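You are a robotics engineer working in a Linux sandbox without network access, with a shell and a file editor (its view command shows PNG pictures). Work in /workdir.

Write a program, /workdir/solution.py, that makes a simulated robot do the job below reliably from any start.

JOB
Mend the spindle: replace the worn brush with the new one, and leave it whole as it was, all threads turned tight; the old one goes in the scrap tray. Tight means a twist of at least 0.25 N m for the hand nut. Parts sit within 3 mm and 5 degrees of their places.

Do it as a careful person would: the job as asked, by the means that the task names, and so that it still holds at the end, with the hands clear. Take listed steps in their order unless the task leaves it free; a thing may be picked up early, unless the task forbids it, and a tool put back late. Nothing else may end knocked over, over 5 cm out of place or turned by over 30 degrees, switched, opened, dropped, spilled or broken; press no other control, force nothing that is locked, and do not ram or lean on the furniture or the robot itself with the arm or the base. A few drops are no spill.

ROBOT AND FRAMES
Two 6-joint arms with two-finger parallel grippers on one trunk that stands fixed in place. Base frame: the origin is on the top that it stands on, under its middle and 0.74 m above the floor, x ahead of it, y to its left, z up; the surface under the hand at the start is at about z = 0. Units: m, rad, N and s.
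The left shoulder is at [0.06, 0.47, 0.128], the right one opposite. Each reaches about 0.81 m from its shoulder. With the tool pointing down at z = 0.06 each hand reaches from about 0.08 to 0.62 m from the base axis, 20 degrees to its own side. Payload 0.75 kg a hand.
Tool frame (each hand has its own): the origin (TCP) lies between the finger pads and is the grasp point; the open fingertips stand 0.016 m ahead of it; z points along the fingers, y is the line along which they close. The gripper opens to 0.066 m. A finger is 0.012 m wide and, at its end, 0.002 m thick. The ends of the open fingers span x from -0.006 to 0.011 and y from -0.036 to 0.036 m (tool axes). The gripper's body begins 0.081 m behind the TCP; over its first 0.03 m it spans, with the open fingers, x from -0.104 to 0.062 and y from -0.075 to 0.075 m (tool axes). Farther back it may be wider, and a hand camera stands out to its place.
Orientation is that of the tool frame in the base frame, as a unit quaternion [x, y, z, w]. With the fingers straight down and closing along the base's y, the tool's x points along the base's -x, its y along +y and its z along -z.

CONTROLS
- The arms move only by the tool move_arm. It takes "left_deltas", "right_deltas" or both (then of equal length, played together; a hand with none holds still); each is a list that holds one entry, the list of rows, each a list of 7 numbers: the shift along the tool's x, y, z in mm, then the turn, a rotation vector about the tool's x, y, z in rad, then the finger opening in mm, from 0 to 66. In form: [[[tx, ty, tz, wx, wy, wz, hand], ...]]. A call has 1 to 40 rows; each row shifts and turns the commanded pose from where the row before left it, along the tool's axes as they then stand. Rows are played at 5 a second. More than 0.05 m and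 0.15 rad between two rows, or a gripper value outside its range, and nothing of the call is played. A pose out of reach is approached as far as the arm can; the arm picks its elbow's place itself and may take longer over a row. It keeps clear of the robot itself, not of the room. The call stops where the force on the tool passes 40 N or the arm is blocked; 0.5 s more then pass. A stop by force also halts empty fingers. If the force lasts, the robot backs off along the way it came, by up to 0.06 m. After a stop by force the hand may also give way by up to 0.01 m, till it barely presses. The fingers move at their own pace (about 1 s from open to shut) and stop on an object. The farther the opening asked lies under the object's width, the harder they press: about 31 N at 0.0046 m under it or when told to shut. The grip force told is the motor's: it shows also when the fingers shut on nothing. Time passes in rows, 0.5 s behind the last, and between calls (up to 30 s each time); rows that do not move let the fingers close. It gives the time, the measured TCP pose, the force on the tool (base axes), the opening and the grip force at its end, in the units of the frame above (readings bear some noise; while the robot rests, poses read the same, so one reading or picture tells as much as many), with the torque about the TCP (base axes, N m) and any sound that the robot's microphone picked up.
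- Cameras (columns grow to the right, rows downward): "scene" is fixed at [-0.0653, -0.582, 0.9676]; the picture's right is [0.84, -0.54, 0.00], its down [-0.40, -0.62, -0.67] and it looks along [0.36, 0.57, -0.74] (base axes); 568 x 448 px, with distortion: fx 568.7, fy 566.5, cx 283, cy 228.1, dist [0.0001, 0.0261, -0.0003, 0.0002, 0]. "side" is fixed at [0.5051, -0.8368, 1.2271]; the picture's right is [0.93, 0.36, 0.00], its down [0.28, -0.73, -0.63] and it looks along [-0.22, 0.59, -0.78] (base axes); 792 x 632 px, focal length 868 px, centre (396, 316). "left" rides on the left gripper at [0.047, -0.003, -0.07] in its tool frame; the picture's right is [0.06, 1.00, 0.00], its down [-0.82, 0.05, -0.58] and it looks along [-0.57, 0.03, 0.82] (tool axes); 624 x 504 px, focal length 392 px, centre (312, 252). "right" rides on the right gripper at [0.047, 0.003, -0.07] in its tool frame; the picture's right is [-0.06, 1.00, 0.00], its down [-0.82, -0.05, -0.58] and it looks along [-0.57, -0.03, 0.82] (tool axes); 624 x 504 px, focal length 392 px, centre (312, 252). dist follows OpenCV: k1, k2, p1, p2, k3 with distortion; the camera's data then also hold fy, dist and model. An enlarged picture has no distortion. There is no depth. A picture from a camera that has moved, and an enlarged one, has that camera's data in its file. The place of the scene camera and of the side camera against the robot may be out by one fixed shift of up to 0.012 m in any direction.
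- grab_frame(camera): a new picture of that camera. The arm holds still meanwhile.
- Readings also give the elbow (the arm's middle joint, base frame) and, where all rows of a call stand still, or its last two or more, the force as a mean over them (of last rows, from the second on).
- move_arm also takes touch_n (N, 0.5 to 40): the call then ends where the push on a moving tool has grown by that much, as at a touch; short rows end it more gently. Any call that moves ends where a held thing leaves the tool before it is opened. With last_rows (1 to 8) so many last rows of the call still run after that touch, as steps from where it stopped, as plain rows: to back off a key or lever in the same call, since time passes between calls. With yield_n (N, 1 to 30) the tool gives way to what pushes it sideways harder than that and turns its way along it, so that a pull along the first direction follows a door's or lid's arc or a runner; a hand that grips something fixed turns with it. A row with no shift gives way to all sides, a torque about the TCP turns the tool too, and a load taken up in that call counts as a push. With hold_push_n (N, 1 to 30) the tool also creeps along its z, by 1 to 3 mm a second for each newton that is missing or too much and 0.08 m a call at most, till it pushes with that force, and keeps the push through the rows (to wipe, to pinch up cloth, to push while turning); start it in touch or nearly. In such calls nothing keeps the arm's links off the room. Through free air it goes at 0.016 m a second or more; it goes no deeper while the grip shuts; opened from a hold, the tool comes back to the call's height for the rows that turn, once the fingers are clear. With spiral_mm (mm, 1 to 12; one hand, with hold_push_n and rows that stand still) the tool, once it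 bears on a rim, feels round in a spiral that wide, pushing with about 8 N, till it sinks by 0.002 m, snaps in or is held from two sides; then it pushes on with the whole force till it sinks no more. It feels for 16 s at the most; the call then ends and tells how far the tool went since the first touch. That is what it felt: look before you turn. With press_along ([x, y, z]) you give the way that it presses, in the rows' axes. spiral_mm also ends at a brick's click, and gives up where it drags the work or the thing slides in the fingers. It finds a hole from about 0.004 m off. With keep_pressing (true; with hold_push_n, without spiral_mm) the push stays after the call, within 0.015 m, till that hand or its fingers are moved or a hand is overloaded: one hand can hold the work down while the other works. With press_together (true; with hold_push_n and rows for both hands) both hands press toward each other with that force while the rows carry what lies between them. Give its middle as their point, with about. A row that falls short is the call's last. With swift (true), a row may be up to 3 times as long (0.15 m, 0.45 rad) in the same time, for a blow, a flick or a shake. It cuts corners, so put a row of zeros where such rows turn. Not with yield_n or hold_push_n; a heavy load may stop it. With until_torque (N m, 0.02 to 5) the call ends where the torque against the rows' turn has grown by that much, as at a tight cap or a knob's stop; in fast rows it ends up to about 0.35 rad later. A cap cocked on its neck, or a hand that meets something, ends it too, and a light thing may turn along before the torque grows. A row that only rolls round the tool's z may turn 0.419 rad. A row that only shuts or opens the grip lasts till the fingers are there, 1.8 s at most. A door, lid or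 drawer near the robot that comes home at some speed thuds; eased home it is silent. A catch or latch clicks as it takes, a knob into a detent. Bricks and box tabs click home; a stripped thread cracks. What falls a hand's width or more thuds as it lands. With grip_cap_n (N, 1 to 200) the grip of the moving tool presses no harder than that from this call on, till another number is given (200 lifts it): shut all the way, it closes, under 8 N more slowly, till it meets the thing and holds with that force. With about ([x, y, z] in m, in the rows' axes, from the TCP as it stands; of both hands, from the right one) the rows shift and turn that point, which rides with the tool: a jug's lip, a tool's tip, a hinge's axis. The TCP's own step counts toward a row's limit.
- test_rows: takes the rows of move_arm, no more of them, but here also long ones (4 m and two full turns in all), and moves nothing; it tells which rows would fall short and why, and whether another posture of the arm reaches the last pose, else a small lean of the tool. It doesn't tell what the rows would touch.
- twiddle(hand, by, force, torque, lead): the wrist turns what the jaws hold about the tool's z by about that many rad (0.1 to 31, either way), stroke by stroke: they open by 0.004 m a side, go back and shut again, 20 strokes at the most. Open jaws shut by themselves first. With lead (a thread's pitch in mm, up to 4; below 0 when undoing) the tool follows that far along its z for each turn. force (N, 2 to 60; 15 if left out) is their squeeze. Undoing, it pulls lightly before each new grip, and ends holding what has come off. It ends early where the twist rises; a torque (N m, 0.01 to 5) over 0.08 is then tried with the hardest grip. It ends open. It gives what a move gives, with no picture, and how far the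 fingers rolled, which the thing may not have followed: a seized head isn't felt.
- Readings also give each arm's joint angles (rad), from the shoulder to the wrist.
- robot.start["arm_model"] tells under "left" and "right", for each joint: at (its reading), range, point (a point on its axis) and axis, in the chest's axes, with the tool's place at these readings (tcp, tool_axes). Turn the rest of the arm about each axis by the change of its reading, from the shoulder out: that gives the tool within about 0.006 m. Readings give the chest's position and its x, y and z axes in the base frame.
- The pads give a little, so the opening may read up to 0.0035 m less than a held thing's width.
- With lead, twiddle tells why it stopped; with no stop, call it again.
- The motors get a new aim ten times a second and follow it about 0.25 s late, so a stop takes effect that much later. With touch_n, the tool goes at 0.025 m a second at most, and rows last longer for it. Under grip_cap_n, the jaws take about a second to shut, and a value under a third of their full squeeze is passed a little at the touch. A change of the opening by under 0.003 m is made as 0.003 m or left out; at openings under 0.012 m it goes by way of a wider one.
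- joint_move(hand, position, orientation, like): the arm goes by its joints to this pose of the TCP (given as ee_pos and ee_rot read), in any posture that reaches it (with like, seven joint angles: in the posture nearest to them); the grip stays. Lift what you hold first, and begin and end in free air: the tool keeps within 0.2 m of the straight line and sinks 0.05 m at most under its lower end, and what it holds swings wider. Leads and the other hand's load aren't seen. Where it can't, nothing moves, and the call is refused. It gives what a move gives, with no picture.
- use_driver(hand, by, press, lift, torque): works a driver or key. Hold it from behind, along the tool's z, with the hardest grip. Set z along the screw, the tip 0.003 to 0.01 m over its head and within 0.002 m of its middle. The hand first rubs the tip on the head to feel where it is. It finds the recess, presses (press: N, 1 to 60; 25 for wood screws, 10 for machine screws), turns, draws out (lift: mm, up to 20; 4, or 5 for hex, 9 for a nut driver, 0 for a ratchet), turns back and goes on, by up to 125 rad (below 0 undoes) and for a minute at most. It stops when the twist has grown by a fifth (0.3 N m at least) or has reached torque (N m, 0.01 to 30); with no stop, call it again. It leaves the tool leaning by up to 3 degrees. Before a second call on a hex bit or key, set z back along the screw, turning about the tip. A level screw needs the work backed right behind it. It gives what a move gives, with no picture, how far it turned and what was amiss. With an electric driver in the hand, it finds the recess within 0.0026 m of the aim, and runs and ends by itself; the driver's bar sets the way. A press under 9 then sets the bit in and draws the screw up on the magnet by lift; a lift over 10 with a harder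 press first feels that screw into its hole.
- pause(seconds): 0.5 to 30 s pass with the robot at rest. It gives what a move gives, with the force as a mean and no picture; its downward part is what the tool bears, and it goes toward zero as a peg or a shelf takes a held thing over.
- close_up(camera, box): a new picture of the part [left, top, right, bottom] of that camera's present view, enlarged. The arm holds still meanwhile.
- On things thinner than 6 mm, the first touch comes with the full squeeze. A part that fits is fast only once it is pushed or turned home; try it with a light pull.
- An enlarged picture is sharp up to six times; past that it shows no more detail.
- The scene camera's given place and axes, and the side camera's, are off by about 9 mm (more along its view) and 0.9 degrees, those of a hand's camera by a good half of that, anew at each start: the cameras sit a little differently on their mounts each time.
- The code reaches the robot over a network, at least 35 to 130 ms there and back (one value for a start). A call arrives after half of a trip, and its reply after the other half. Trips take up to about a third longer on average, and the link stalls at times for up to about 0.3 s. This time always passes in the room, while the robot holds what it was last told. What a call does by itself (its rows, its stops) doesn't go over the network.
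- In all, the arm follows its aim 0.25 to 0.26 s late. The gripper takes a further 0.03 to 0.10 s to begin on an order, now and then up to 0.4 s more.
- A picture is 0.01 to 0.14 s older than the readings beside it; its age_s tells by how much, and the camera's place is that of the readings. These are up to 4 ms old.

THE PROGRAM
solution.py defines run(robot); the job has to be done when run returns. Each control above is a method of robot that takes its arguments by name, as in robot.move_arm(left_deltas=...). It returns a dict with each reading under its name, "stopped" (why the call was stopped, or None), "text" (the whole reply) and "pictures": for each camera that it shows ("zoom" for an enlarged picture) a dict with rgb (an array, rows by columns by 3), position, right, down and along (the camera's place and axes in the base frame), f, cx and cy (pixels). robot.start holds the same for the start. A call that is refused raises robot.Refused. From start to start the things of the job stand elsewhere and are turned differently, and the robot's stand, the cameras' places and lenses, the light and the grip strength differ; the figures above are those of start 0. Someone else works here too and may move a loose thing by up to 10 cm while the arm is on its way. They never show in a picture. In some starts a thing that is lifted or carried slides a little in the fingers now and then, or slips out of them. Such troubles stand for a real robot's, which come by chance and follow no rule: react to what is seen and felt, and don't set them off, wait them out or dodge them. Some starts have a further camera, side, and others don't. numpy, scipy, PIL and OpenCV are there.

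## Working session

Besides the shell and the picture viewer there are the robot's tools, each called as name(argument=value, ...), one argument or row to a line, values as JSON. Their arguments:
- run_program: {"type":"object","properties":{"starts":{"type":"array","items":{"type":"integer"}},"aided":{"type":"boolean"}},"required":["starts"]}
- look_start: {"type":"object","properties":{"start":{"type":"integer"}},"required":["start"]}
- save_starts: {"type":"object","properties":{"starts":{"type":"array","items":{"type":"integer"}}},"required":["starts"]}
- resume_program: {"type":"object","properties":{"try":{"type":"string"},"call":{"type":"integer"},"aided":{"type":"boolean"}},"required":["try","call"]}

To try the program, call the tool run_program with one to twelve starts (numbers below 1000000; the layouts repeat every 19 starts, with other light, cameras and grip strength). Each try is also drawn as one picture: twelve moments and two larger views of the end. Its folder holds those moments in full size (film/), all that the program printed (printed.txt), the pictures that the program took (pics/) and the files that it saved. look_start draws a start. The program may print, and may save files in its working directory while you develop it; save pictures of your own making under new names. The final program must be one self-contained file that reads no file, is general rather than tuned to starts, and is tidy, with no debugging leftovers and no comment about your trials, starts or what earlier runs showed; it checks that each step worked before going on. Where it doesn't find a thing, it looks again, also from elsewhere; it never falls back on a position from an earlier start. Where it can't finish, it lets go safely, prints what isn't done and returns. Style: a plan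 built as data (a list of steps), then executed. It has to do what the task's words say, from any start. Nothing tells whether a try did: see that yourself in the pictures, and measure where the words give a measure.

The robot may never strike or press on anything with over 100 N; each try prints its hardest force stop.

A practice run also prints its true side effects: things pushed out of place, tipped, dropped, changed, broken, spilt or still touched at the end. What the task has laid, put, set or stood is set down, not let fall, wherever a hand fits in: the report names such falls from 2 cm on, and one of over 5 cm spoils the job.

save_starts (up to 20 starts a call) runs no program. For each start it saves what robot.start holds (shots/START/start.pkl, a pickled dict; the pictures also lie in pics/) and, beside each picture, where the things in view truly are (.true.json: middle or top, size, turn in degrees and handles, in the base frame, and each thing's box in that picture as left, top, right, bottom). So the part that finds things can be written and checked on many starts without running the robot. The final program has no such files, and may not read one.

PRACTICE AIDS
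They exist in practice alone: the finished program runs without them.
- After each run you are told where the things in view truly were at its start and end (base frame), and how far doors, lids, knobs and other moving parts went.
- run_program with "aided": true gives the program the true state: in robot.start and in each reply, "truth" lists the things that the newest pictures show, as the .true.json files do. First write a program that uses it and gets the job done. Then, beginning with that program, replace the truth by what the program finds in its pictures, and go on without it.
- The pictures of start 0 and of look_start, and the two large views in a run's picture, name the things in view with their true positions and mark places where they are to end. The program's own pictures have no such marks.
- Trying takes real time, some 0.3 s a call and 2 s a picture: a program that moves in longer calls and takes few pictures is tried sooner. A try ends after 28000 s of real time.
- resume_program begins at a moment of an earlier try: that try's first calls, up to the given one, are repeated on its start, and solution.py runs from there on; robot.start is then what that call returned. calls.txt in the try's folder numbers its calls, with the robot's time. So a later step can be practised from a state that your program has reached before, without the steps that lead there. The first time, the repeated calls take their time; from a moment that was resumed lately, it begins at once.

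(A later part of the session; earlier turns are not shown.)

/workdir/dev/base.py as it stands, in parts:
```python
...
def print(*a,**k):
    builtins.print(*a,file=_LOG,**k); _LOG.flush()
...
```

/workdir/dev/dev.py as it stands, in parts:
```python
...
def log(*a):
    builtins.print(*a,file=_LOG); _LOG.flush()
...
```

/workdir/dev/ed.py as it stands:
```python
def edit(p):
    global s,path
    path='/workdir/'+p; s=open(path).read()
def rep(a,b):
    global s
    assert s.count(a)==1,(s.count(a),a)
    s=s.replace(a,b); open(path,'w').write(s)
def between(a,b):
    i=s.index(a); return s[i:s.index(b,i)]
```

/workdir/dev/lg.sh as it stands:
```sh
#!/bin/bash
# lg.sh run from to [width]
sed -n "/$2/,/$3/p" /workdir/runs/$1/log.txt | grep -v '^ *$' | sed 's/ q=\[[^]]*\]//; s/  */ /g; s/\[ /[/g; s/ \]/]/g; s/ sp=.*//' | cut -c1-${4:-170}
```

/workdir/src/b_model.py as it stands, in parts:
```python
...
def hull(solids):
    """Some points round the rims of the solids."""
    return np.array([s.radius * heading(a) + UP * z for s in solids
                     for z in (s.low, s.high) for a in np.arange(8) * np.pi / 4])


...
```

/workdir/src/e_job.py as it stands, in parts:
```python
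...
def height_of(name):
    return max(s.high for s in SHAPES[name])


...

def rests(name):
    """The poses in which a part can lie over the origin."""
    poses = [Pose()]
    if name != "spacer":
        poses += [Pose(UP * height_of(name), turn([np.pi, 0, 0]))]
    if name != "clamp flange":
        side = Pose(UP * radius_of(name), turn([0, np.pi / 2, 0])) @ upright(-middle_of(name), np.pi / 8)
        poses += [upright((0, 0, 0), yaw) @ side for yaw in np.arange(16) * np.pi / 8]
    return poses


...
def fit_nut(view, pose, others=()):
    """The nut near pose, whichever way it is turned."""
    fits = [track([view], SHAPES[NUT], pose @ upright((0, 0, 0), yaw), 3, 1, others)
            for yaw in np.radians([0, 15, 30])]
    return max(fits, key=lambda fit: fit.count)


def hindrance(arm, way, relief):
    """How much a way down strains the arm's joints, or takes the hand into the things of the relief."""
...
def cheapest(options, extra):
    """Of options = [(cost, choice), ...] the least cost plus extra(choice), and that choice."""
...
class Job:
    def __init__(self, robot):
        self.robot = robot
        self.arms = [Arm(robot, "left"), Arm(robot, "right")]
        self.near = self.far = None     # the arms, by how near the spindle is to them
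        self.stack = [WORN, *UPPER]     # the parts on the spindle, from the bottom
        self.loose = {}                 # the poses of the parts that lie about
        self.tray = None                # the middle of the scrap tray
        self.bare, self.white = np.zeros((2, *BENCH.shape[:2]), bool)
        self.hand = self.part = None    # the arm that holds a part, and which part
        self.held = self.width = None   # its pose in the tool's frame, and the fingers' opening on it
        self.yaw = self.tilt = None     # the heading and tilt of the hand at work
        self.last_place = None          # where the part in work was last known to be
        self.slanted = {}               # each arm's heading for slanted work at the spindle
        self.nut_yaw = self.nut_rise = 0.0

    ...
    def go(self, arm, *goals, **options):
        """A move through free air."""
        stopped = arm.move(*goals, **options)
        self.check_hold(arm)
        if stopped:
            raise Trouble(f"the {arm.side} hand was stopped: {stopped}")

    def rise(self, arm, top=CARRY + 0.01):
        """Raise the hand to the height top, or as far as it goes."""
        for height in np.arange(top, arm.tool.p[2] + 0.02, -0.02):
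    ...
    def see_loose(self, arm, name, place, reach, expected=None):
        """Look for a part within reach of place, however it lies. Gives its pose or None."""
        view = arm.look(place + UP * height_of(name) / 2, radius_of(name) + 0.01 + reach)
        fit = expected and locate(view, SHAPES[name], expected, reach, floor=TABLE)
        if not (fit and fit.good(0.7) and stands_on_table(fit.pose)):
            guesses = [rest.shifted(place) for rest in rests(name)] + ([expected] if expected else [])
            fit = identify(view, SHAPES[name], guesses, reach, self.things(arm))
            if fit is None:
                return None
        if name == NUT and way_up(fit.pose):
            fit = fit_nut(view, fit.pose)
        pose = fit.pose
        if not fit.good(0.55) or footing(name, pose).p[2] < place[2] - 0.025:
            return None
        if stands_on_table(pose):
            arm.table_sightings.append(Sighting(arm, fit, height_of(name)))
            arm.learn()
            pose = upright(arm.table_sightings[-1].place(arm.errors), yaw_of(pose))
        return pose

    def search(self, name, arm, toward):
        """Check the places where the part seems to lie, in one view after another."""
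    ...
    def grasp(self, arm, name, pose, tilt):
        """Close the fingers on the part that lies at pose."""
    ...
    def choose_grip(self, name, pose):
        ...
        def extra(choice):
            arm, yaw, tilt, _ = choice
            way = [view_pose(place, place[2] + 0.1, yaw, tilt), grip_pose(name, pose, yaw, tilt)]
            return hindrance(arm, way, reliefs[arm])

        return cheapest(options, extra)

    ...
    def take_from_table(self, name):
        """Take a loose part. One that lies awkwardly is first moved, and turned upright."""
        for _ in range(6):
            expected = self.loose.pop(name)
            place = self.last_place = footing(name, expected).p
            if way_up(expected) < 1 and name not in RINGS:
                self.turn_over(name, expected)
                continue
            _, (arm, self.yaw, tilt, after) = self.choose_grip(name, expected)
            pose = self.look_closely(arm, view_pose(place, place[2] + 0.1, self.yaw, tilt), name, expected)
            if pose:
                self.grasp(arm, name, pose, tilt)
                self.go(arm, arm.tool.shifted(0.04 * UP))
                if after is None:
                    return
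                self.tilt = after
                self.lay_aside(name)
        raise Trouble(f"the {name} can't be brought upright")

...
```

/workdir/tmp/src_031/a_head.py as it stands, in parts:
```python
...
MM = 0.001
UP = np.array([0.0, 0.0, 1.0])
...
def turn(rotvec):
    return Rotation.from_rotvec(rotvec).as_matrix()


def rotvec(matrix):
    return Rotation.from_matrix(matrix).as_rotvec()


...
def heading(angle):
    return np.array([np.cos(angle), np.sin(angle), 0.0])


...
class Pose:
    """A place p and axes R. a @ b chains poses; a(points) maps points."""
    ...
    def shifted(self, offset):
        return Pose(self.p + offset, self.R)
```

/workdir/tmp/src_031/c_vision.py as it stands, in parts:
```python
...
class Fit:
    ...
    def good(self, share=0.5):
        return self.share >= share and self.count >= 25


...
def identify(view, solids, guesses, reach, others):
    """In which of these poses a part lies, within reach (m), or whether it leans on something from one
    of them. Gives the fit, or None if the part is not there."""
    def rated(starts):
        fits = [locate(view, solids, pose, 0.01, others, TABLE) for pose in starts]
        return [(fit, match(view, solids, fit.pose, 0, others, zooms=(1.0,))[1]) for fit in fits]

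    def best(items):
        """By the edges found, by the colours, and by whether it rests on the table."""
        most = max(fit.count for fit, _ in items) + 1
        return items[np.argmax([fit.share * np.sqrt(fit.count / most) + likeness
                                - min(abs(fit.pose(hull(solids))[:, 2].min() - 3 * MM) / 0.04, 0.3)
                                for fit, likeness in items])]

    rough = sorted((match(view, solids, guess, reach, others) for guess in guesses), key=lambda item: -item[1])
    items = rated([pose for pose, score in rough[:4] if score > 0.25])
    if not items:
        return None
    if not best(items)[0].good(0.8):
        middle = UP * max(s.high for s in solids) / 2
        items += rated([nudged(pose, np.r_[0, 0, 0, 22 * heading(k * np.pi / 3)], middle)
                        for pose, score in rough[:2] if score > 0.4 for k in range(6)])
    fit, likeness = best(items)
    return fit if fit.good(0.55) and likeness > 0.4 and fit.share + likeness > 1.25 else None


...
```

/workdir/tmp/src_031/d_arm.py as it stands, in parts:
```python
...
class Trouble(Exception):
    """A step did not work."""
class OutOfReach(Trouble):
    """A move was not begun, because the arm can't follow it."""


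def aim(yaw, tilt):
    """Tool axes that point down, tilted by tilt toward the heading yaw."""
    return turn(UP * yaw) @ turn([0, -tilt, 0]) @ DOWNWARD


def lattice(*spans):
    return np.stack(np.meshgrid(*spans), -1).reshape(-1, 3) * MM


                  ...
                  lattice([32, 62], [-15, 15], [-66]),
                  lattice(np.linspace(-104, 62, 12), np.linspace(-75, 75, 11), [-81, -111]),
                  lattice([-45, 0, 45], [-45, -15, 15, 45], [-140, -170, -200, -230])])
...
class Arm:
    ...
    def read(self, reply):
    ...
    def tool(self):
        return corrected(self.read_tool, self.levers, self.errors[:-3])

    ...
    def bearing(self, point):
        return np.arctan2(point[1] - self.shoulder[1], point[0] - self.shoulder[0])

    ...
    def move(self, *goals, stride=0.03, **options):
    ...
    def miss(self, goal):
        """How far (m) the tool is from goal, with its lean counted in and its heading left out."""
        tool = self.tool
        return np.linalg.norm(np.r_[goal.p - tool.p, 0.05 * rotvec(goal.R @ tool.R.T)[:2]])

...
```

```bash
cd /workdir && dev/lg.sh 032_start12 "DROP felt" "call 261" 190 | head -50; echo; dev/lg.sh 032_start15 "take off the spacer" "call 344" 170 | grep -v "grasp\|bear_down\|^ *stopped\|^ *$" | head -90
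```

```text
DROP felt disc at [247. 145. 208.] -> ([225, 204, 16], 0) miss [-24.7 47.7 2.6] 0.1
!! Trying to put on the felt disc: the felt disc slipped out of the fingers. (call 238)
 L regain grip t=478 p=[246.9 142.4 241.7] F=[-1. 3. -2.] Tz=-0.03 o=65.5 
 L travel@S t=479 p=[-9.6 18.9 232.1] F=[-2. 4. -2.] Tz=0.01 o=65.5 miss [0.4 1.3 0.1] 0.1
 #39 see_spindle share=0.44 n=205 p=[271.6 94.8 -50.8] d=[0.8 -2. -50.8] lean=[-0.45 0.92]
 #40 is_seated share=0.26 n=89 p=[270.8 96.2 82.5] d=[-0.2 -0.4 -2.5] lean=[0.02 0.12]
 L travel t=484 p=[220.7 182. 299.5] F=[2. -4. 2.] Tz=-0.03 o=65.5 miss [-0.9 -1.9 -0.5] 0.3
 #41 identify like=0.09 up=1.00 share=0.00 n=0 p=[270.8 96.8 161.] d=[0. 0. 0.] lean=[0. 0.]
 #42 identify like=0.05 up=1.00 share=0.00 n=0 p=[270.8 96.8 85.] d=[0. 0. 0.] lean=[0. 0.]
 L travel t=490 p=[157.6 297.5 331.2] F=[1. -2. 2.] Tz=0.02 o=65.5 miss [-1.7 1.2 1.2] 0.2
 L travel t=506 p=[164.5 287.2 300.1] F=[1. 0. 2.] Tz=0.00 o=65.5 miss [-2.3 -0.8 0.1] 0.3
 #43 identify like=0.94 up=1.00 share=0.85 n=342 p=[216.3 203.4 2.7] d=[-1.3 1.6 2.7] lean=[0.06 0.12]
 GRIP felt disc up=1 at [216. 204. 2.] axis [0. 0. 1.] -> left yaw-b 0.00 tilt 0 None cost 0.0
 L travel t=516 p=[206.9 220.6 100.1] F=[1. -0. 3.] Tz=0.03 o=65.5 miss [0.7 -0.3 -2.3] 0.3
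 #44 see_loose share=0.81 n=310 p=[216.8 201.6 -1.] d=[0.6 -2.1 -3.3] lean=[-0.09 0.27]
 L grasp t=518 p=[215.9 203.2 61.1] F=[-9. 17. 4.] Tz=-0.07 o=65.5 miss [-1.9 3.2 1.4] 0.5
 L grasp t=519 p=[217.3 202. 59.3] F=[-2. 3. -1.] Tz=0.01 o=65.5 stopped in row 2 (left hand): the force on the tool passed its limit at 56 N (the readings are from after the stop); the comm
!! Trying to put on the felt disc: the left hand was stopped: stopped in row 2 (left hand): the force on the tool passed its limit at 56 N (the readings are from after the stop); the command
 L rise t=521 p=[220.7 200.8 243.6] F=[0. 0. -3.] Tz=0.02 o=65.5 miss [3.4 -1.2 1.6] 0.4
 L travel t=523 p=[157. 297.1 330.] F=[0. 0. -2.] Tz=-0.05 o=65.5 miss [-4.2 -0.4 0.] 0.2
 L travel t=539 p=[166.7 290.1 300.1] F=[1. -0. 2.] Tz=0.02 o=65.5 miss [-0.6 1.5 0.1] 0.3
 #45 identify like=0.94 up=1.00 share=0.86 n=349 p=[216.5 204. 2.6] d=[-1.8 1.5 2.6] lean=[0.01 0.1]
 GRIP felt disc up=1 at [216. 204. 2.] axis [0. 0. 1.] -> left yaw-b -0.00 tilt 0 None cost 0.1
 L travel t=548 p=[208. 218.2 102.4] F=[-0. -0. 2.] Tz=0.00 o=65.5 miss [1.7 -3.2 0.1] 0.3
 #46 see_loose share=0.81 n=311 p=[216.8 201.7 -0.8] d=[0.3 -2.5 -3.2] lean=[-0.1 0.21]
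 L grasp t=551 p=[216.7 201.2 62.] F=[-4. 7. 6.] Tz=-0.04 o=65.5 miss [-1. 1.1 2.1] 0.2
 L grasp t=552 p=[218.7 198.7 58.1] F=[-1. 1. -0.] Tz=0.01 o=65.5 stopped in row 2 (left hand): the force on the tool passed its limit at 48 N (the readings are from after the stop); the com
!! Trying to put on the felt disc: the left hand was stopped: stopped in row 2 (left hand): the force on the tool passed its limit at 48 N (the readings are from after the stop); the command

== 5 take off the spacer (call 241)
 L travel t=534 p=[173.3 160.7 143.9] F=[-1. -0. 2.] Tz=0.10 o=65.9 miss [-0.6 -1.4 -1.9] 0.3
 #51 see_spindle share=0.89 n=295 p=[231.7 98.8 0.5] d=[-1. 0.7 0.5] lean=[-0.33 0.51]
 #52 is_seated share=0.88 n=124 p=[231.2 99.7 71.4] d=[-0.1 0.2 0.1] lean=[-0.34 0.4]
 L close_on grip@S t=542 p=[-4.5 4.2 87.5] F=[0. -0. -0.] Tz=-0.06 o=39.2 
 L draw_off*@S t=544 p=[-0.9 2.5 195.5] F=[0. 0. -4.] Tz=-0.06 o=39.2 miss [-0.5 2.1 -0.5] 0.5
 #53 see_held share=0.95 n=123 p=[233. 99.2 193.8] d=[1.6 -1.7 -1.7] lean=[-0.25 0.09]
 L travel* t=549 p=[-98.8 66.9 213.1] F=[1. 3. -1.] Tz=0.08 o=46.1 
 heard: thud
 L travel* t=551 p=[-99.4 66.1 213.4] F=[2. 3. -1.] Tz=-0.02 o=0.0 
DROP spacer at [-99. 67. 213.] -> ([-51, 131, 19], 90) miss [0.6 1.1 173.4] 0.2
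!! Trying to take off the spacer: the spacer slipped out of the fingers. (call 255)
 L regain grip t=555 p=[-100.1 74. 231.6] F=[0. 0. -0.] Tz=-0.01 o=65.9 
 L travel t=558 p=[-13.2 282.9 330.2] F=[-1. 0. -2.] Tz=-0.01 o=65.9 miss [0.3 -1. 0.2] 0.3
 L travel t=566 p=[-16.4 225.7 298.1] F=[1. 3. -3.] Tz=0.00 o=65.9 miss [0.1 -1.9 -1.9] 0.3
 #54 identify like=0.70 up=-0.00 share=0.86 n=136 p=[-47.9 141.7 26.] d=[-1.4 9.6 26.] lean=[13.62 -55.65]
 GRIP spacer up=0 at [-46. 134. 7.] axis [0.24 -0.97 -0.] -> left yaw-b 0.56 tilt 42 42 cost 4.5
 L travel t=576 p=[-68. 219.9 107.4] F=[-1. -1. 2.] Tz=0.15 o=65.9 miss [-1.4 1.9 0.6] 0.3
 #55 see_loose share=0.66 n=105 p=[-50. 142.3 21.8] d=[-2.1 0.6 -4.1] lean=[14.02 -55.54]
 #56 identify like=0.68 up=0.02 share=0.74 n=106 p=[-46.6 128.7 21.6] d=[-0.7 -4.9 14.8] lean=[-14.05 55.53]
 GRIP spacer up=0 at [-49. 137. 3.] axis [-0.25 0.97 0.02] -> left yaw-b 0.55 tilt 42 42 cost 4.5
 L travel t=601 p=[-71.2 220. 102.6] F=[-0. -0. 2.] Tz=0.09 o=65.9 miss [-1.2 -1.1 0.1] 0.3
 #57 see_loose share=0.65 n=102 p=[-46.4 128.6 21.7] d=[0.2 -0.1 0.1] lean=[-14.21 55.49]
 #58 identify like=0.67 up=-0.02 share=0.72 n=105 p=[-49.8 142.2 22.] d=[-1.2 5.4 19.4] lean=[14.13 -55.52]
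 GRIP spacer up=0 at [-48. 134. 3.] axis [0.25 -0.97 -0.02] -> left yaw-b 0.57 tilt 42 42 cost 4.5
 L travel t=621 p=[-71.2 218.9 102.4] F=[-0. 1. 2.] Tz=0.11 o=65.9 miss [-2. 0.5 -0.2] 0.5
 #59 see_loose share=0.66 n=106 p=[-50.2 142.5 21.7] d=[-0.3 0.3 -0.2] lean=[14.05 -55.54]
 #60 identify like=0.69 up=-0.02 share=0.74 n=106 p=[-50.1 142.5 21.7] d=[-2.4 8.4 19.1] lean=[14.05 -55.54]
 L close_on grip t=647 p=[-48.3 137.5 21.4] F=[0. -1. 3.] Tz=-0.11 o=36.4 
 L take_from_table* t=649 p=[-47.6 136.7 39.6] F=[-0. -1. -5.] Tz=-0.09 o=36.4 miss [-0. 2.1 -2.8] 0.5
 L travel* t=657 p=[-100.4 65.4 41.8] F=[0. -1. 0.] Tz=-0.13 o=36.4 miss [-0.4 0.4 1.8] 0.4
 L lower_onto* t=658 p=[-99.8 65.4 15.1] F=[-0. -1. 1.] Tz=-0.13 o=36.4 miss [0.2 0.4 0.1] 0.1
 L let_go grip t=663 p=[-98. 65.5 21.4] F=[0. 1. 0.] Tz=-0.03 o=65.9 
 L let_go t=664 p=[-97.6 66.5 43.1] F=[-1. -0. -3.] Tz=0.07 o=65.9 miss [0.4 0.9 -3.3] 0.5
 GRIP spacer up=0 at [-100. 64. 0.] axis [-0.83 -0.56 -0.02] -> right yaw-b -1.25 tilt 52 -38 cost 5.3
 L travel t=668 p=[-11.9 286.3 330.3] F=[0. 0. -3.] Tz=0.01 o=65.9 miss [0.9 2.6 0.3] 0.3
 R travel t=680 p=[-180.9 7.3 99.] F=[-1. 0. 3.] Tz=-0.08 o=65.9 miss [1.1 -0.7 -1.] 0.4
 #61 see_loose share=0.76 n=120 p=[-100.9 61.1 24.5] d=[-7.3 -7.3 5.2] lean=[-47.33 -32.28]
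 #62 identify like=0.69 up=-0.01 share=0.76 n=121 p=[-112.6 53.1 24.7] d=[-12.2 -10.6 24.7] lean=[47.3 32.33]
 GRIP spacer up=0 at [-106. 58. 5.] axis [0.83 0.56 -0.01] -> right yaw-b -1.29 tilt 42 42 cost 9.3
 R travel t=700 p=[-176.9 11.1 104.5] F=[-0. -0. 1.] Tz=-0.03 o=65.9 miss [0.6 2.3 -0.9] 0.3
 #63 see_loose share=0.81 n=129 p=[-112.1 53.7 24.9] d=[0.6 0.5 0.2] lean=[47.24 32.41]
 #64 identify like=0.68 up=0.01 share=0.83 n=132 p=[-100.4 61.6 24.7] d=[5.3 3.8 19.3] lean=[-47.23 -32.44]
 GRIP spacer up=0 at [-107. 57. 6.] axis [-0.82 -0.57 0.01] -> right yaw-b -1.26 tilt 52 -38 cost 5.3
 R travel t=708 p=[-189.1 -1.4 106.3] F=[-0. 0. 2.] Tz=-0.08 o=65.9 miss [-0.3 -2.4 0.7] 0.3
 #65 see_loose share=0.78 n=124 p=[-101.3 61. 24.9] d=[-0.8 -0.7 0.1] lean=[-47.3 -32.32]
 #66 identify like=0.69 up=0.01 share=0.79 n=125 p=[-101.3 60.9 24.9] d=[6. 4. 19.3] lean=[-47.27 -32.37]
 R close_on grip t=733 p=[-112. 54.1 23.9] F=[2. -2. 2.] Tz=0.07 o=36.4 
 R take_from_table* t=734 p=[-108.3 54.9 39.8] F=[-1. 3. -4.] Tz=0.11 o=36.4 miss [0.1 -1.7 -5.9] 0.9
 R travel* t=736 p=[-108. 53.9 159.5] F=[-1. 2. -3.] Tz=0.10 o=36.4 
 R travel* t=737 p=[-108. 53.9 159.5] F=[-1. 2. -4.] Tz=0.05 o=36.4 
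DROP spacer at [-108. 54. 159.] -> ([-106, 58, 173], 90) miss [-215.5 96.3 125.] 97.5
!! Trying to take off the spacer: the right hand was stopped: slipped. (call 296)
 R rise* t=740 p=[-108. 53.9 159.5] F=[-1. 1. -4.] Tz=0.10 o=36.4 miss [0. 0. -64.3] 0.0
 R travel* t=741 p=[-108. 53.9 159.5] F=[-0. 2. -4.] Tz=0.10 o=36.4 miss [-215.5 96.3 125.] 97.5
 R lower_onto* t=742 p=[-108.1 53.9 159.5] F=[0. 1. -4.] Tz=0.08 o=36.4 miss [-215.6 96.3 150.] 97.5
 R let_go grip t=759 p=[-115.6 53.6 22.7] F=[-0. -0. 2.] Tz=-0.05 o=65.9 
 R let_go t=760 p=[-114.5 52.3 48.] F=[-2. 2. -3.] Tz=0.16 o=65.9 miss [1.1 -1.4 0.3] 0.5
 GRIP spacer up=0 at [-112. 56. 0.] axis [-0.82 -0.57 0.02] -> left yaw-b -0.58 tilt 0 0.0 cost 4.6
 R travel t=761 p=[-114.8 53.7 173.5] F=[-1. 1. -3.] Tz=0.06 o=65.9 miss [-111.3 334. -156.5] 88.9
 L travel t=764 p=[-89.2 83.3 238.6] F=[1. 5. -2.] Tz=-0.01 o=65.9 miss [6.1 15.5 138.6] 2.7
 #67 see_loose share=0.79 n=125 p=[-99.6 67.1 27.3] d=[5.2 6. 8.3] lean=[-47.45 -32.11]
 #68 identify like=0.67 up=-0.00 share=0.80 n=127 p=[-99.6 67.1 27.5] d=[12.1 10.8 27.5] lean=[-47.46 -32.11]
 L close_on grip t=784 p=[-89.4 81.5 238.9] F=[2. 4. -2.] Tz=0.00 o=0.0 
 L close_on grip t=786 p=[-89.3 81.5 238.9] F=[-0. -0. 0.] Tz=-0.02 o=65.9 
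!! Trying to take off the spacer: the fingers did not close on the spacer. (call 315)
 R rise t=787 p=[-114.8 53.6 173.9] F=[-1. 1. -2.] Tz=0.05 o=65.9 miss [0. -0.1 -68.1] 0.2
 R travel t=788 p=[-114.8 53.6 173.9] F=[-0. 1. -2.] Tz=0.09 o=65.9 miss [-111.4 333.9 -156.1] 89.0
 L travel t=790 p=[-15.9 288. 330.6] F=[-1. -2. 3.] Tz=-0.01 o=65.9 miss [0.9 2.7 0.6] 0.3
 L travel t=798 p=[80.2 269.8 328.8] F=[-0. 2. -4.] Tz=0.00 o=65.9 miss [-1. -1.4 -1.2] 0.2
 L travel t=810 p=[283.4 80.8 299.7] F=[-2. 4. -3.] Tz=-0.02 o=65.9 miss [1.3 2.1 -0.3] 0.4
 #69 identify like=0.06 up=1.00 share=0.00 n=0 p=[442.7 -204.3 0.] d=[0. 0. 0.] lean=[0. 0.]
 L travel t=830 p=[-15.7 284.5 327.9] F=[1. 2. -4.] Tz=0.07 o=65.9 miss [1. -0.8 -2.1] 0.3
 L travel t=839 p=[171.7 307.8 331.5] F=[1. -2. 3.] Tz=0.02 o=65.9 miss [-2.2 2.1 1.5] 0.3
 L travel t=848 p=[-13.9 284.5 330.9] F=[1. 1. 0.] Tz=0.03 o=65.9 miss [2.8 -0.7 0.9] 0.3
 L travel t=857 p=[245.2 397.5 328.1] F=[-3. 1. -4.] Tz=0.03 o=65.9 miss [-1.6 -1.3 -1.9] 0.6
 R travel t=865 p=[-114.9 53.8 174.3] F=[-1. 1. -3.] Tz=0.09 o=65.9 miss [-112.8 333.7 -155.7] 88.7
 R travel t=871 p=[-114.9 53.8 174.3] F=[-0. 2. -2.] Tz=0.06 o=65.9 miss [-211.5 327.2 -155.7] 77.0
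 R travel t=876 p=[-114.9 53.8 174.4] F=[-1. 1. -3.] Tz=0.02 o=65.9 miss [-112.8 333.7 -155.6] 98.4
 R travel t=881 p=[-114.9 53.8 174.4] F=[-1. 1. -3.] Tz=0.07 o=65.9 miss [-301.3 368.9 -155.6] 54.5
 R travel t=886 p=[-114.9 53.8 174.4] F=[-1. 2. -2.] Tz=0.06 o=65.9 miss [-112.8 333.7 -155.6] 80.9
 R travel t=892 p=[-114.9 53.8 174.4] F=[-1. 1. -2.] Tz=0.09 o=65.9 miss [-366.7 467.4 -155.6] 65.2
!! Trying to take off the spacer: the spacer was not found. (call 344)
!! Trying to take off the spacer: the spacer was not found. (call 373)
 R rise t=1014 p=[-114.8 53.6 174.7] F=[-2. 2. -2.] Tz=0.06 o=65.9 miss [0.4 -0. -67.3] 0.1
 R travel t=1015 p=[-114.8 53.6 174.7] F=[-1. 2. -2.] Tz=0.10 o=65.9 miss [-111.4 333.9 -155.3] 89.0
 L travel t=1020 p=[-13. 285. 329.5] F=[1. 1. -2.] Tz=0.00 o=65.9 miss [3.7 -0.3 -0.5] 0.4
 L travel t=1027 p=[79.4 269.9 329.8] F=[-0. 2. -4.] Tz=-0.01 o=65.9 miss [-1.8 -1.2 -0.2] 0.1
 L travel t=1039 p=[283. 79.3 299.8] F=[-3. 4. -3.] Tz=0.01 o=65.9 miss [1.1 0.7 -0.2] 0.4
 #71 identify like=0.06 up=1.00 share=0.00 n=0 p=[442. -203.5 0.] d=[0. 0. 0.] lean=[0. 0.]
```

View /workdir/runs/032_start15/film.png

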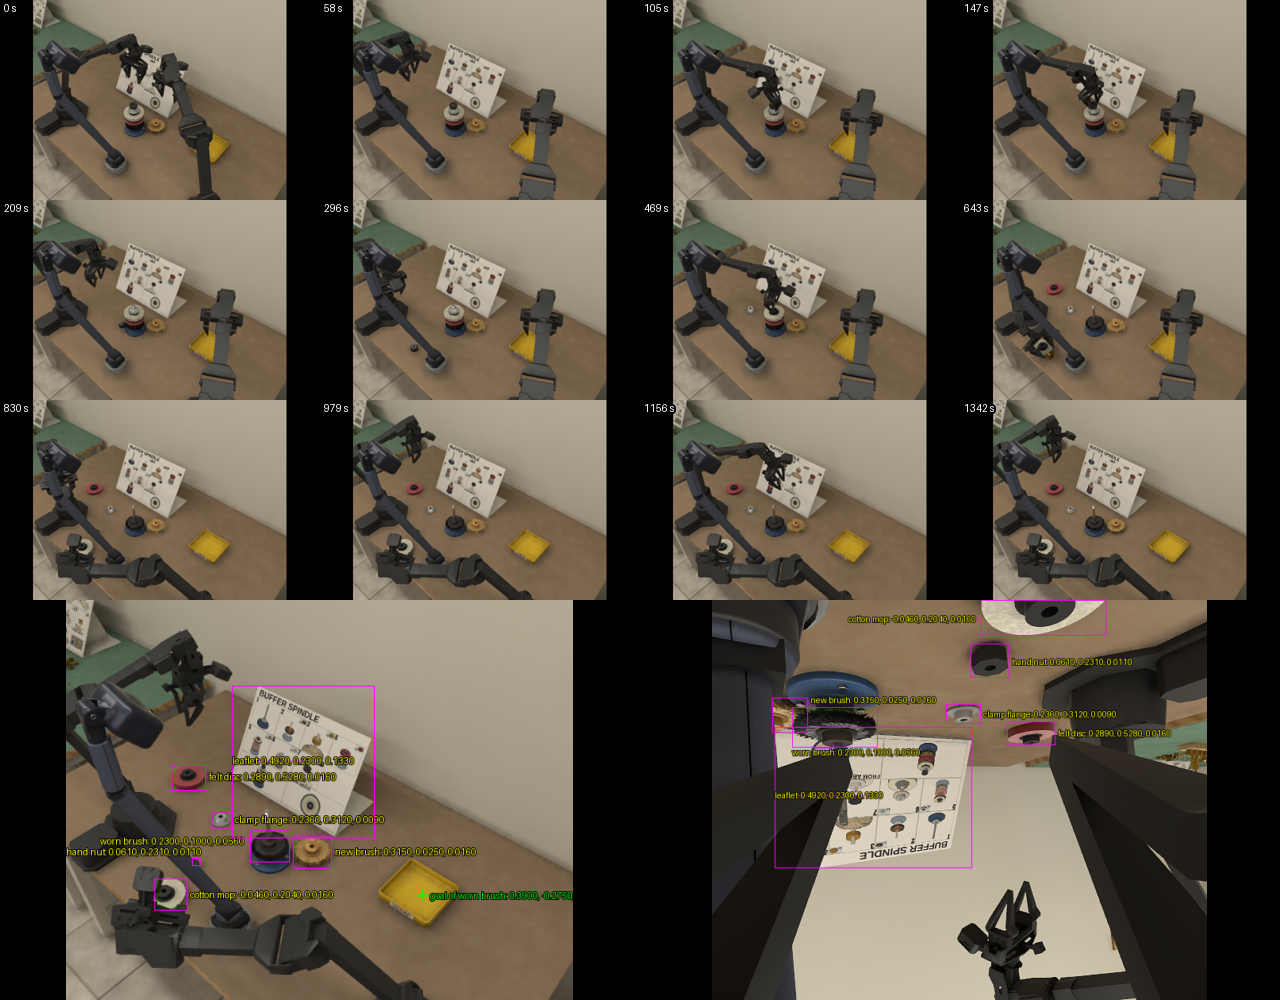

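```bash
cd /workdir && dev/lg.sh 032_start20 "DROP spacer at .410" "call 235" 170 | head -50; cat dev/vr.py dev/t8.py
```

```text
DROP spacer at [410. 644. 229.] -> ([416, 673, 19], 122) miss [-105. -31.5 189.4] 6.9
!! Trying to take off the spacer: the spacer slipped out of the fingers. (call 200)
 L regain grip t=450 p=[407.1 643.1 249.1] F=[-2. -2. -2.] Tz=0.01 o=66.1 
 L travel t=453 p=[241.4 562.7 322.7] F=[0. 0. -3.] Tz=-0.03 o=66.1 miss [2.2 3.6 -7.3] 1.1
 L travel t=463 p=[319.6 615.9 302.5] F=[-3. -2. -3.] Tz=-0.02 o=66.1 miss [1. -1.7 2.5] 0.3
 #32 identify like=0.53 up=-0.10 share=0.88 n=43 p=[409.7 672.7 -14.] d=[4.1 5.5 -14.] lean=[-46.47 33.03]
 L travel t=473 p=[174.2 636.3 328.7] F=[-1. -3. -4.] Tz=0.02 o=66.1 miss [-0.4 2.2 -1.3] 0.2
 L travel t=483 p=[258.7 463.8 330.8] F=[-1. 0. -1.] Tz=-0.05 o=66.1 miss [-1.3 1.4 0.8] 0.3
 L travel t=494 p=[241.1 557.4 330.6] F=[-3. -2. -4.] Tz=0.03 o=66.1 miss [1.9 -1.7 0.6] 0.3
 L travel t=505 p=[80.3 667.9 331.9] F=[0. 3. 3.] Tz=-0.02 o=66.1 miss [-1.7 -1. 1.9] 0.2
 L travel t=515 p=[232.7 370.2 328.9] F=[-2. 2. -2.] Tz=-0.02 o=66.1 miss [1. 2.7 -1.1] 0.2
 L travel t=526 p=[240.3 557.3 331.4] F=[1. 0. 2.] Tz=0.00 o=66.1 miss [1.1 -1.9 1.4] 0.7
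 R travel t=536 p=[122.6 -281.3 326.2] F=[-0. 0. 1.] Tz=-0.01 o=66.1 miss [2.6 -2.2 -3.8] 0.4
 R travel t=549 p=[202.8 -330.1 331.3] F=[-2. -2. -3.] Tz=-0.01 o=66.1 miss [-1.4 1.1 1.3] 0.2
 R travel t=562 p=[20.4 -274. 327.1] F=[0. -2. -1.] Tz=0.00 o=66.1 miss [-0.8 -0.3 -2.9] 0.7
 R travel t=573 p=[252.3 -331.9 299.5] F=[-2. -2. -2.] Tz=-0.04 o=66.1 miss [1.1 -0.4 -0.5] 0.2
 #33 identify like=0.24 up=1.00 share=0.00 n=0 p=[332.2 -272.8 0.] d=[0. 0. 0.] lean=[0. 0.]
 R travel t=582 p=[260.3 -230.9 301.9] F=[-2. -2. -2.] Tz=-0.05 o=66.1 miss [3. 0.3 1.9] 0.3
 #34 identify like=0.09 up=1.00 share=0.00 n=0 p=[321. -154.2 0.] d=[0. 0. 0.] lean=[0. 0.]
 R travel t=608 p=[119.4 -277.7 329.8] F=[-1. -2. -3.] Tz=0.02 o=66.1 miss [-0.6 1.4 -0.2] 0.1
 R travel t=618 p=[251. -418.4 328.8] F=[2. 1. 3.] Tz=0.00 o=66.1 miss [-2.1 -1.2 -1.2] 0.1
 R travel t=629 p=[118.5 -278.9 332.3] F=[0. -1. -0.] Tz=0.02 o=66.1 miss [-1.5 0.2 2.3] 0.4
 R travel t=641 p=[251.3 -533.2 328.9] F=[-2. 1. -3.] Tz=0.03 o=66.1 miss [2.2 2.2 -1.1] 0.4
!! Trying to take off the spacer: the spacer was not found. (call 235)
exec(open('/workdir/dev/dbg.py').read())
# vr.py run size cols [index ranges or tag substrings]
vs=loadrec(sys.argv[1]); size=int(sys.argv[2]); cols=int(sys.argv[3]); sel=sys.argv[4:]
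def want(i,v):
    for s in sel:
        if s[0].isdigit():
            a,_,b=s.partition('-')
            if int(a)<=i<=int(b or a): return True
        elif s in v.tag: return True
    return not sel
ims=[]
for i,v in enumerate(vs):
    if not want(i,v): continue
    im=overlay(v,[(shp(n),p) for n,p in v.things],size)
    cv2.putText(im,f'{i} {v.tag}',(3,14),0,0.5,(255,255,0),1,cv2.LINE_AA); ims.append(im)
sheet(ims,cols=cols); print(len(ims),'of',len(vs))
exec(open('/workdir/dev/dbg.py').read())
import time,re
from multiprocessing import Pool
def name_of(sol):
    return {(51,RED):'felt disc',(51,CREAM):'cotton mop',(50,BLACK):WORN,(50,BRISTLE):NEW,(19,BRASS):'spacer',(28,STEEL):'clamp flange',(11,STEEL):NUT}[(int(sol[0][0]+.01),tuple(sol[0][3]))]
jobs=[]
for run in sys.argv[1:]:
  for d in sorted(glob.glob(f'/workdir/runs/{run}')):
    seen=[]; truth=''
    for l in open(d+'/log.txt'):
        m=re.search(r'(DROP|UPSET).*(\(\[.*\)|None)',l)
        if m: truth=m[2]
        m=re.search(r'#(\d+) identify like=(\S+) up=(\S+) share=(\S+) n=(\d+) p=\[([^]]*)\] d=\[([^]]*)\]',l)
        if m and truth:
            place=(np.array(m[6].split(),float)-np.array(m[7].split(),float))/1000
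            if all(np.linalg.norm(place-q)>0.012 for q in seen): seen.append(place); jobs.append((d.split('/')[-1],int(m[1]),place,truth))
def f(job):
    cv2.setNumThreads(1)
    d,i,place,truth=job; v=loadrec(d,i)[0]; name=name_of(v.things[0][0]); others=[(shp(n),p) for n,p in v.things[1:]]
    t=time.time(); fit=identify(v,SHAPES[name],[r.shifted(place) for r in rests(name)],0.04,others)
    tp=re.findall(r'-?\d+',truth); near=bool(tp) and np.linalg.norm(np.array(tp[:2],float)/1000-place[:2])<0.05
    if not fit: return f'{d} #{i} {name[:6]} {place*1000//1} {truth} MISSED' if near else None
    return f'{d} #{i} {name[:6]} {truth} -> {np.round(fit.pose(UP*height_of(name)/2)*1000)} {np.degrees(np.arccos(fit.pose.axis[2])):.0f} share {fit.share:.2f} n {fit.count} like {match(v,SHAPES[name],fit.pose,0,others,zooms=(1.0,))[1]:.2f} {time.time()-t:.0f}s'
def isnear(j):
    tp=re.findall(r'-?\d+',j[3]); return bool(tp) and np.linalg.norm(np.array(tp[:2],float)/1000-j[2][:2])<0.05
print(len(jobs),sum(map(isnear,jobs)),flush=True)
jobs=[j for j in jobs if isnear(j)]+[j for j in jobs if not isnear(j)][::5]
with Pool(2) as p:
    for r in p.imap(f,jobs):
        if r: print(r,flush=True)
```

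```bash
cd /workdir && python3 dev/vr.py 032_start20 640 2 32 35; cat dev/dbg.py; python3 -c "
import cv2
a=cv2.imread('tmp/a.jpg'); b=cv2.imread('runs/032_start20/film.png')[600:]; c=cv2.imread('runs/032_start12/film.png')[400:]
import numpy as np
cv2.imwrite('tmp/a.jpg',np.vstack([cv2.resize(a,(1280,int(a.shape[0]*1280/a.shape[1]))),b,c]))"
```

```text
2 of 50
import sys,glob,pickle,json
exec(''.join(open(f).read() for f in sorted(glob.glob('/workdir/src/[a-y]_*.py'))))
np.set_printoptions(precision=2, suppress=True, linewidth=200)
def overlay(view,things,size=450,crop=True):
    im=view.rgb.copy(); im=(255*(im/255.)**0.75).astype(np.uint8); im[view.free==0]//=2
    k=2; im=cv2.resize(im,None,fx=k,fy=k,interpolation=cv2.INTER_CUBIC); allp=[]
    for i,(s,p) in enumerate(things):
        _,px,n,sg=model_edges(view,s,p,[t for j,t in enumerate(things) if j!=i]); allp.append(px)
        for u in px: cv2.circle(im,tuple(np.round((u*k-0.5)*16).astype(int)),20,[(0,255,0),(255,0,255),(0,255,255)][i%3],-1,cv2.LINE_AA,4)
    P=np.vstack(allp) if allp else np.zeros((0,2))
    if crop and len(P):
        c=(P.min(0)+P.max(0))/2*k; h=(np.ptp(P,axis=0).max()/2+25)*k
    else: c=view.size*k/2; h=view.size.max()*k/2
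    im=cv2.getRectSubPix(im,(int(2*h),int(2*h)),tuple(map(float,c)))
    return cv2.resize(im,(size,size),interpolation=cv2.INTER_AREA)
def sheet(ims,out='/workdir/tmp/a.jpg',cols=4):
    ims=list(ims)
    while len(ims)%cols: ims.append(ims[0]*0)
    cv2.imwrite(out,np.vstack([np.hstack(ims[i:i+cols]) for i in range(0,len(ims),cols)])[...,::-1],[1,92])
def toolpose(d,side): return Pose(d[side+'_ee_pos'],Rotation.from_quat(d[side+'_ee_rot']).as_matrix())
FULL=['worn brush','spacer','felt disc','cotton mop','clamp flange','hand nut']
def loadrec(run,only=None):
    out=[]
    for i,r in enumerate(pickle.load(open(sorted(glob.glob(f'/workdir/runs/{run}*'))[0]+'/rec.pkl','rb'))):
        if only is not None and i!=only: continue
        if isinstance(r['rgb'],bytes): r['rgb']=cv2.imdecode(np.frombuffer(r['rgb'],np.uint8),1); r['free']=cv2.imdecode(np.frombuffer(r['free'],np.uint8),0)
        v=View(dict(rgb=r['rgb'],f=r['f'],cx=r['centre'][0],cy=r['centre'][1],right=r['R'][:,0],down=r['R'][:,1],along=r['R'][:,2],position=r['p'])); v.free=r['free']
        v.tag=r['tag']; v.things=[(n,Pose(p,R)) for n,p,R in r['things']]; out.append(v)
    return out
def shp(n): return SHAPES[n] if isinstance(n,str) else stack_shape(n) if (not n or isinstance(n[0],str)) else [Solid(*s) for s in n]
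```

View /workdir/tmp/a.jpg

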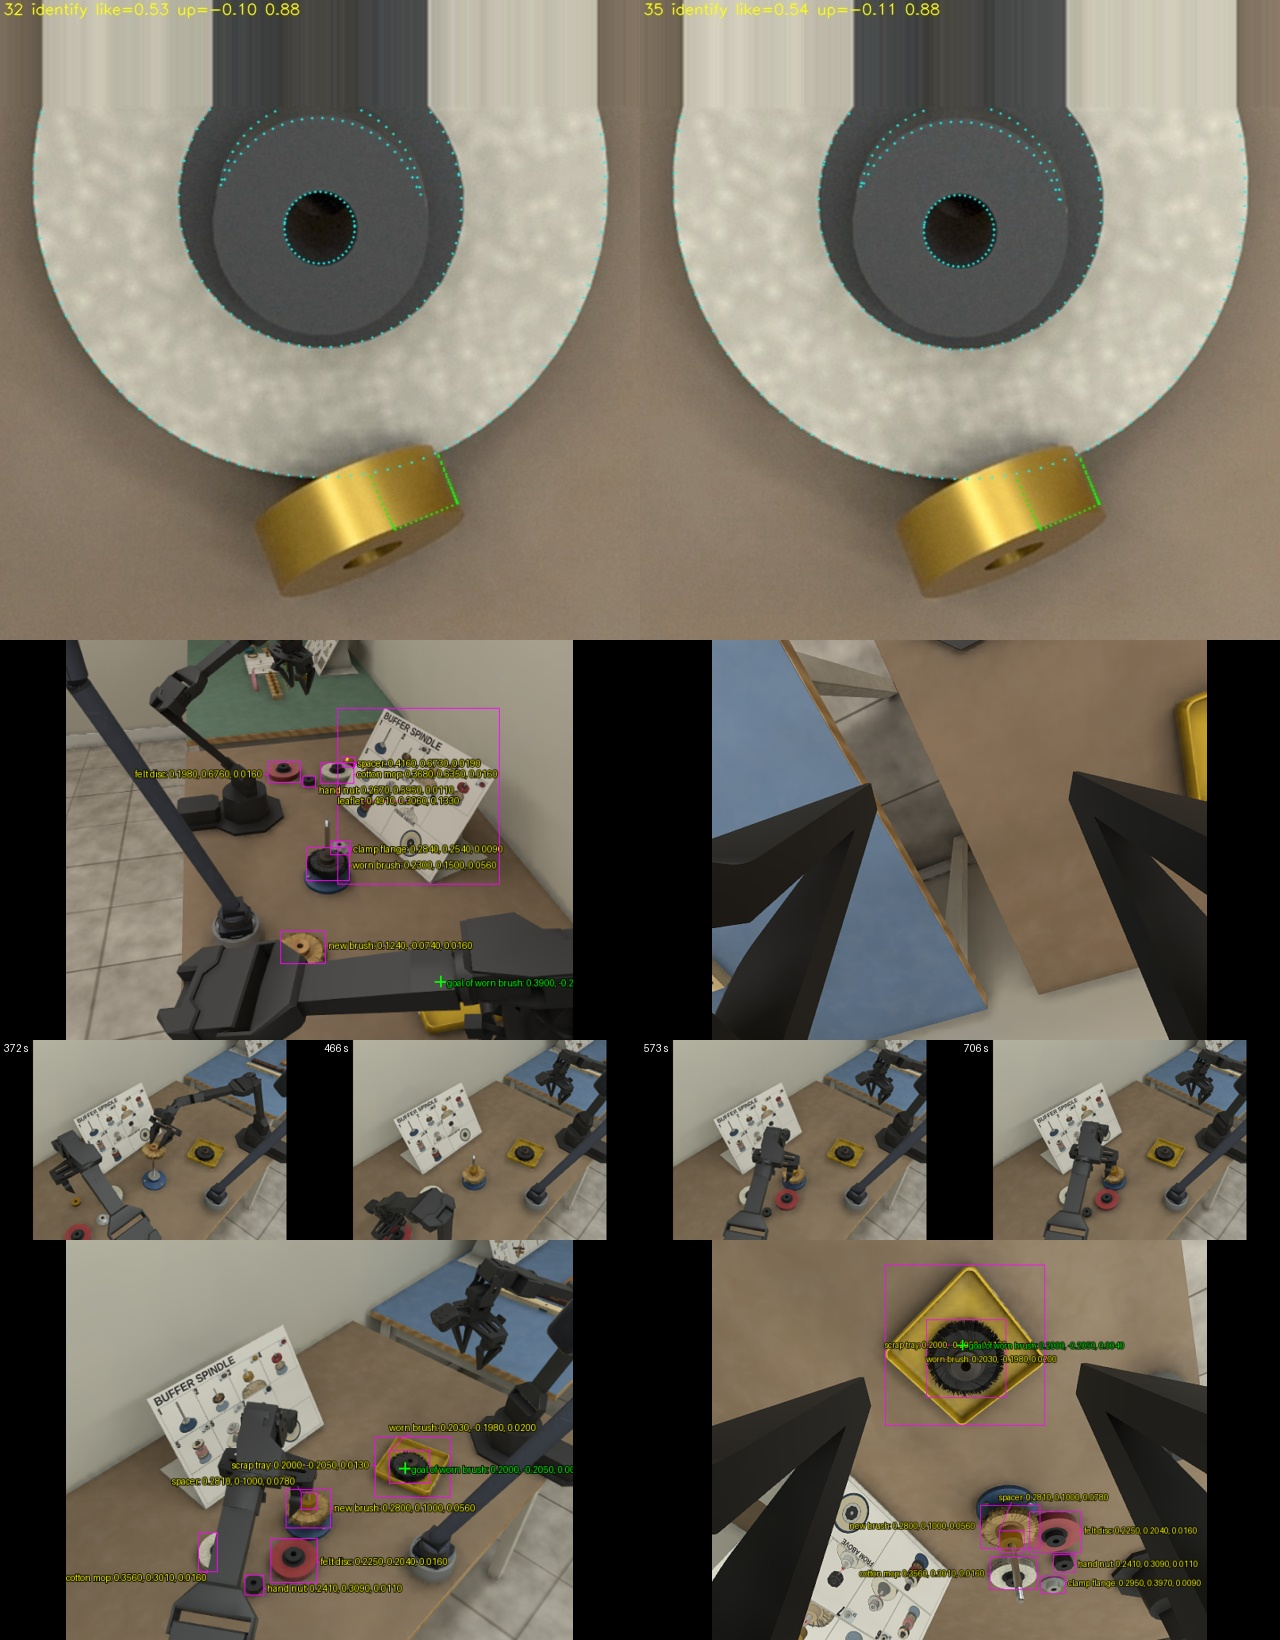

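```bash
cd /workdir && cat > tmp/p.py <<'EOF'
exec(open('/workdir/dev/ed.py').read())
edit('src/c_vision.py')
rep(between('''    def best(items):''','''    rough = sorted((match'''),'''    def hovering(fit):
        return abs(fit.pose(hull(solids))[:, 2].min() - 3 * MM)

    def best(items):
        """By the edges found, by the colours, and by whether it rests on the table."""
        most = max(fit.count for fit, _ in items) + 1
        return items[np.argmax([fit.share * np.sqrt(fit.count / most) + likeness - min(hovering(fit) / 0.04, 0.3)
                                for fit, likeness in items])]

''')
rep('''    if not best(items)[0].good(0.8):
''','''    fit, _ = best(items)
    if not fit.good(0.8) or hovering(fit) > 0.01:
''')
edit('src/d_arm.py')
rep('''    """A move was not begun, because the arm can't follow it."""''','''    """The arm can't follow a move."""''')
rep("lattice(np.linspace(-104, 62, 12), np.linspace(-75, 75, 11), [-81, -111]),","lattice(np.linspace(-125, 62, 14), np.linspace(-75, 75, 11), [-81, -111]),")
edit('src/e_job.py')
rep('''            raise Trouble(f"the {arm.side} hand was stopped: {stopped}")
''','''            raise Trouble(f"the {arm.side} hand was stopped: {stopped}")
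        if arm.miss(goals[-1]) > 0.035:
            raise OutOfReach(f"the {arm.side} hand fell short of {np.round(goals[-1].p, 2)}")
''')
rep('''def rests(name):''','''def flipped(name, pose):
    return pose @ Pose(UP * height_of(name), turn([np.pi, 0, 0]))


def rests(name):''')
rep('''        poses += [Pose(UP * height_of(name), turn([np.pi, 0, 0]))]''','''        poses += [flipped(name, Pose())]''')
rep('''            fit = fit_nut(view, fit.pose)
        pose = fit.pose
''','''            fit = fit_nut(view, fit.pose)
        handy = expected.axis if expected else UP - 0.5 * heading(arm.bearing(place))
        if name == "spacer" and fit.pose.axis @ handy < 0:
            fit.pose = flipped(name, fit.pose)      # its two faces are alike
        pose = fit.pose
''')
rep('''        self.slanted = {}  ''','''        self.failed = []                # the grips that have not worked on the part in work
        self.slanted = {}  ''')
rep('''            return hindrance(arm, way, reliefs[arm])

        return cheapest(options, extra)''','''            alike = sum(np.linalg.norm(rotvec(R.T @ aim(yaw, tilt))) < 0.6 for R in self.failed)
            return hindrance(arm, way, reliefs[arm]) + 2 * alike

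        return cheapest(options, extra)''')
rep('''                self.grasp(arm, name, pose, tilt)
                self.go(arm, arm.tool.shifted(0.04 * UP))
''','''                self.failed.append(aim(self.yaw, tilt))
                self.grasp(arm, name, pose, tilt)
                self.failed.clear()
                self.go(arm, arm.tool.shifted(0.04 * UP))
''')
EOF
python3 tmp/p.py; (timeout 500 python3 dev/t8.py '032_*' | cut -c1-150)
cat > tmp/q.py <<'EOF'
import glob,re,numpy as np
M=[]
for d in sorted(glob.glob('runs/03[12]_*')+glob.glob('runs/02[238]_*')):
    if '032_start15' in d: continue
    for l in open(d+'/log.txt'):
        m=re.search(r' miss \[([^\]]*)\] (\S+)',l)
        if m and 'stopped' not in l and 'DROP' not in l: M.append((np.linalg.norm(np.array(m[1].split(),float)),m[2],d[5:],l[:28]))
for m in sorted(M)[-12:]: print(m)
EOF
python3 tmp/q.py
```

```text
42 25
032_start12 #43 felt d ([225, 204, 16], 0) -> [216. 203.  18.] 0 share 0.86 n 346 like 0.94 6s
032_start13 #58 hand n ([279, 360, 11], 0) -> [273. 360.  14.] 0 share 0.99 n 158 like 0.79 4s
032_start15 #14 hand n ([196, 167, 16], 165) -> [198. 166.  21.] 162 share 0.85 n 208 like 0.78 6s
032_start15 #25 hand n ([-6, 161, 11], 180) -> [ -2. 161.  14.] 180 share 0.84 n 214 like 0.80 6s
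032_start15 #54 spacer ([-51, 131, 19], 90) -> [-46. 135.  25.] 90 share 0.86 n 136 like 0.70 5s
032_start15 #68 spacer ([-106, 58, 173], 90) -> [-105.   63.   27.] 90 share 0.79 n 125 like 0.67 19s
032_start16 #14 hand n ([291, 289, 11], 0) -> [287. 285.  15.] 0 share 1.00 n 158 like 0.78 5s
032_start16 #59 cotton ([346, 446, 28], 15) -> [343. 441.  31.] 15 share 0.81 n 341 like 0.94 6s
032_start16 #61 cotton ([346, 446, 28], 15) -> [344. 441.  28.] 15 share 0.78 n 319 like 0.94 20s
032_start17 #14 hand n ([209, 282, 11], 0) -> [205. 279.  15.] 0 share 0.98 n 158 like 0.71 5s
032_start18 #14 hand n ([299, 484, 11], 0) -> [299. 486.  15.] 0 share 1.00 n 161 like 0.77 5s
032_start18 #28 cotton ([255, 470, 16], 0) -> [255. 473.  19.] 1 share 1.00 n 256 like 0.90 5s
032_start19 #39 felt d ([277, 359, 27], 14) -> [276. 355.  30.] 14 share 0.85 n 341 like 0.95 5s
032_start19 #41 felt d ([277, 359, 27], 14) -> [277. 355.  26.] 14 share 0.82 n 330 like 0.95 7s
032_start20 #26 spacer ([183, 266, 7], 0) -> [181. 268.  18.] 9 share 0.98 n 120 like 0.91 4s
032_start20 #32 spacer ([416, 673, 19], 122) -> [403. 676. -13.] 85 share 0.92 n 45 like 0.53 14s
032_start21 #35 new br ([215, 58, 18], 173) -> [218.  55.  29.] 172 share 0.82 n 133 like 0.75 6s
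032_start21 #37 new br ([215, 58, 18], 173) -> [219.  54.  19.] 173 share 0.92 n 146 like 0.75 5s
032_start21 #53 cotton ([264, 444, 28], 15) -> [261. 444.  31.] 14 share 0.85 n 315 like 0.90 5s
032_start21 #55 cotton ([264, 444, 28], 15) -> [262. 444.  27.] 14 share 0.83 n 277 like 0.93 5s
032_start21 #67 hand n ([299, 401, 11], 0) -> [296. 401.  14.] 0 share 0.97 n 156 like 0.79 4s
032_start22 #23 felt d ([237, 229, 45], 42) -> [231. 225.  39.] 138 share 0.85 n 250 like 0.94 6s
032_start22 #25 felt d ([237, 229, 45], 42) -> [227. 231.  45.] 42 share 0.90 n 205 like 0.86 17s
032_start22 #44 felt d ([290, 581, 16], 0) -> [276. 582.  19.] 0 share 0.82 n 308 like 0.98 5s
032_start22 #74 hand n ([449, 354, 11], 180) -> [435. 360.  14.] 180 share 0.90 n 221 like 0.85 4s
032_start22 #71 hand n ([290, 581, 16], 0) -> [361. 345.  19.] 90 share 0.95 n 205 like 0.74 3s
(np.float64(10.478072341800281), '2.2', '032_start12', '  L grasp                  t')
(np.float64(10.965856099730654), '1.1', '022_start40', '  L draw_off*@S            t')
(np.float64(11.208478933378963), '1.4', '023_start10', '  R draw_off*@S            t')
(np.float64(12.010412149464313), '1.3', '022_start40', '  L enters*@S              t')
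(np.float64(13.98785187224972), '1.7', '023_start10', '  R draw_off*@S            t')
(np.float64(15.888675212238432), '1.4', '032_start18', '  R rise@S                 t')
(np.float64(18.039124147252828), '3.5', '023_start1', '  R take_from_table*       t')
(np.float64(18.106904760339354), '5.1', '023_start10', '  L travel                 t')
(np.float64(58.62405649560597), '63.7', '028_start11', '  L travel                 t')
(np.float64(102.05145760840459), '63.5', '028_start11', '  L grasp                  t')
(np.float64(113.7195673576012), '63.5', '028_start11', '  L grasp                  t')
(np.float64(118.00055084617189), '61.8', '028_start11', '  L grasp                  t')
```

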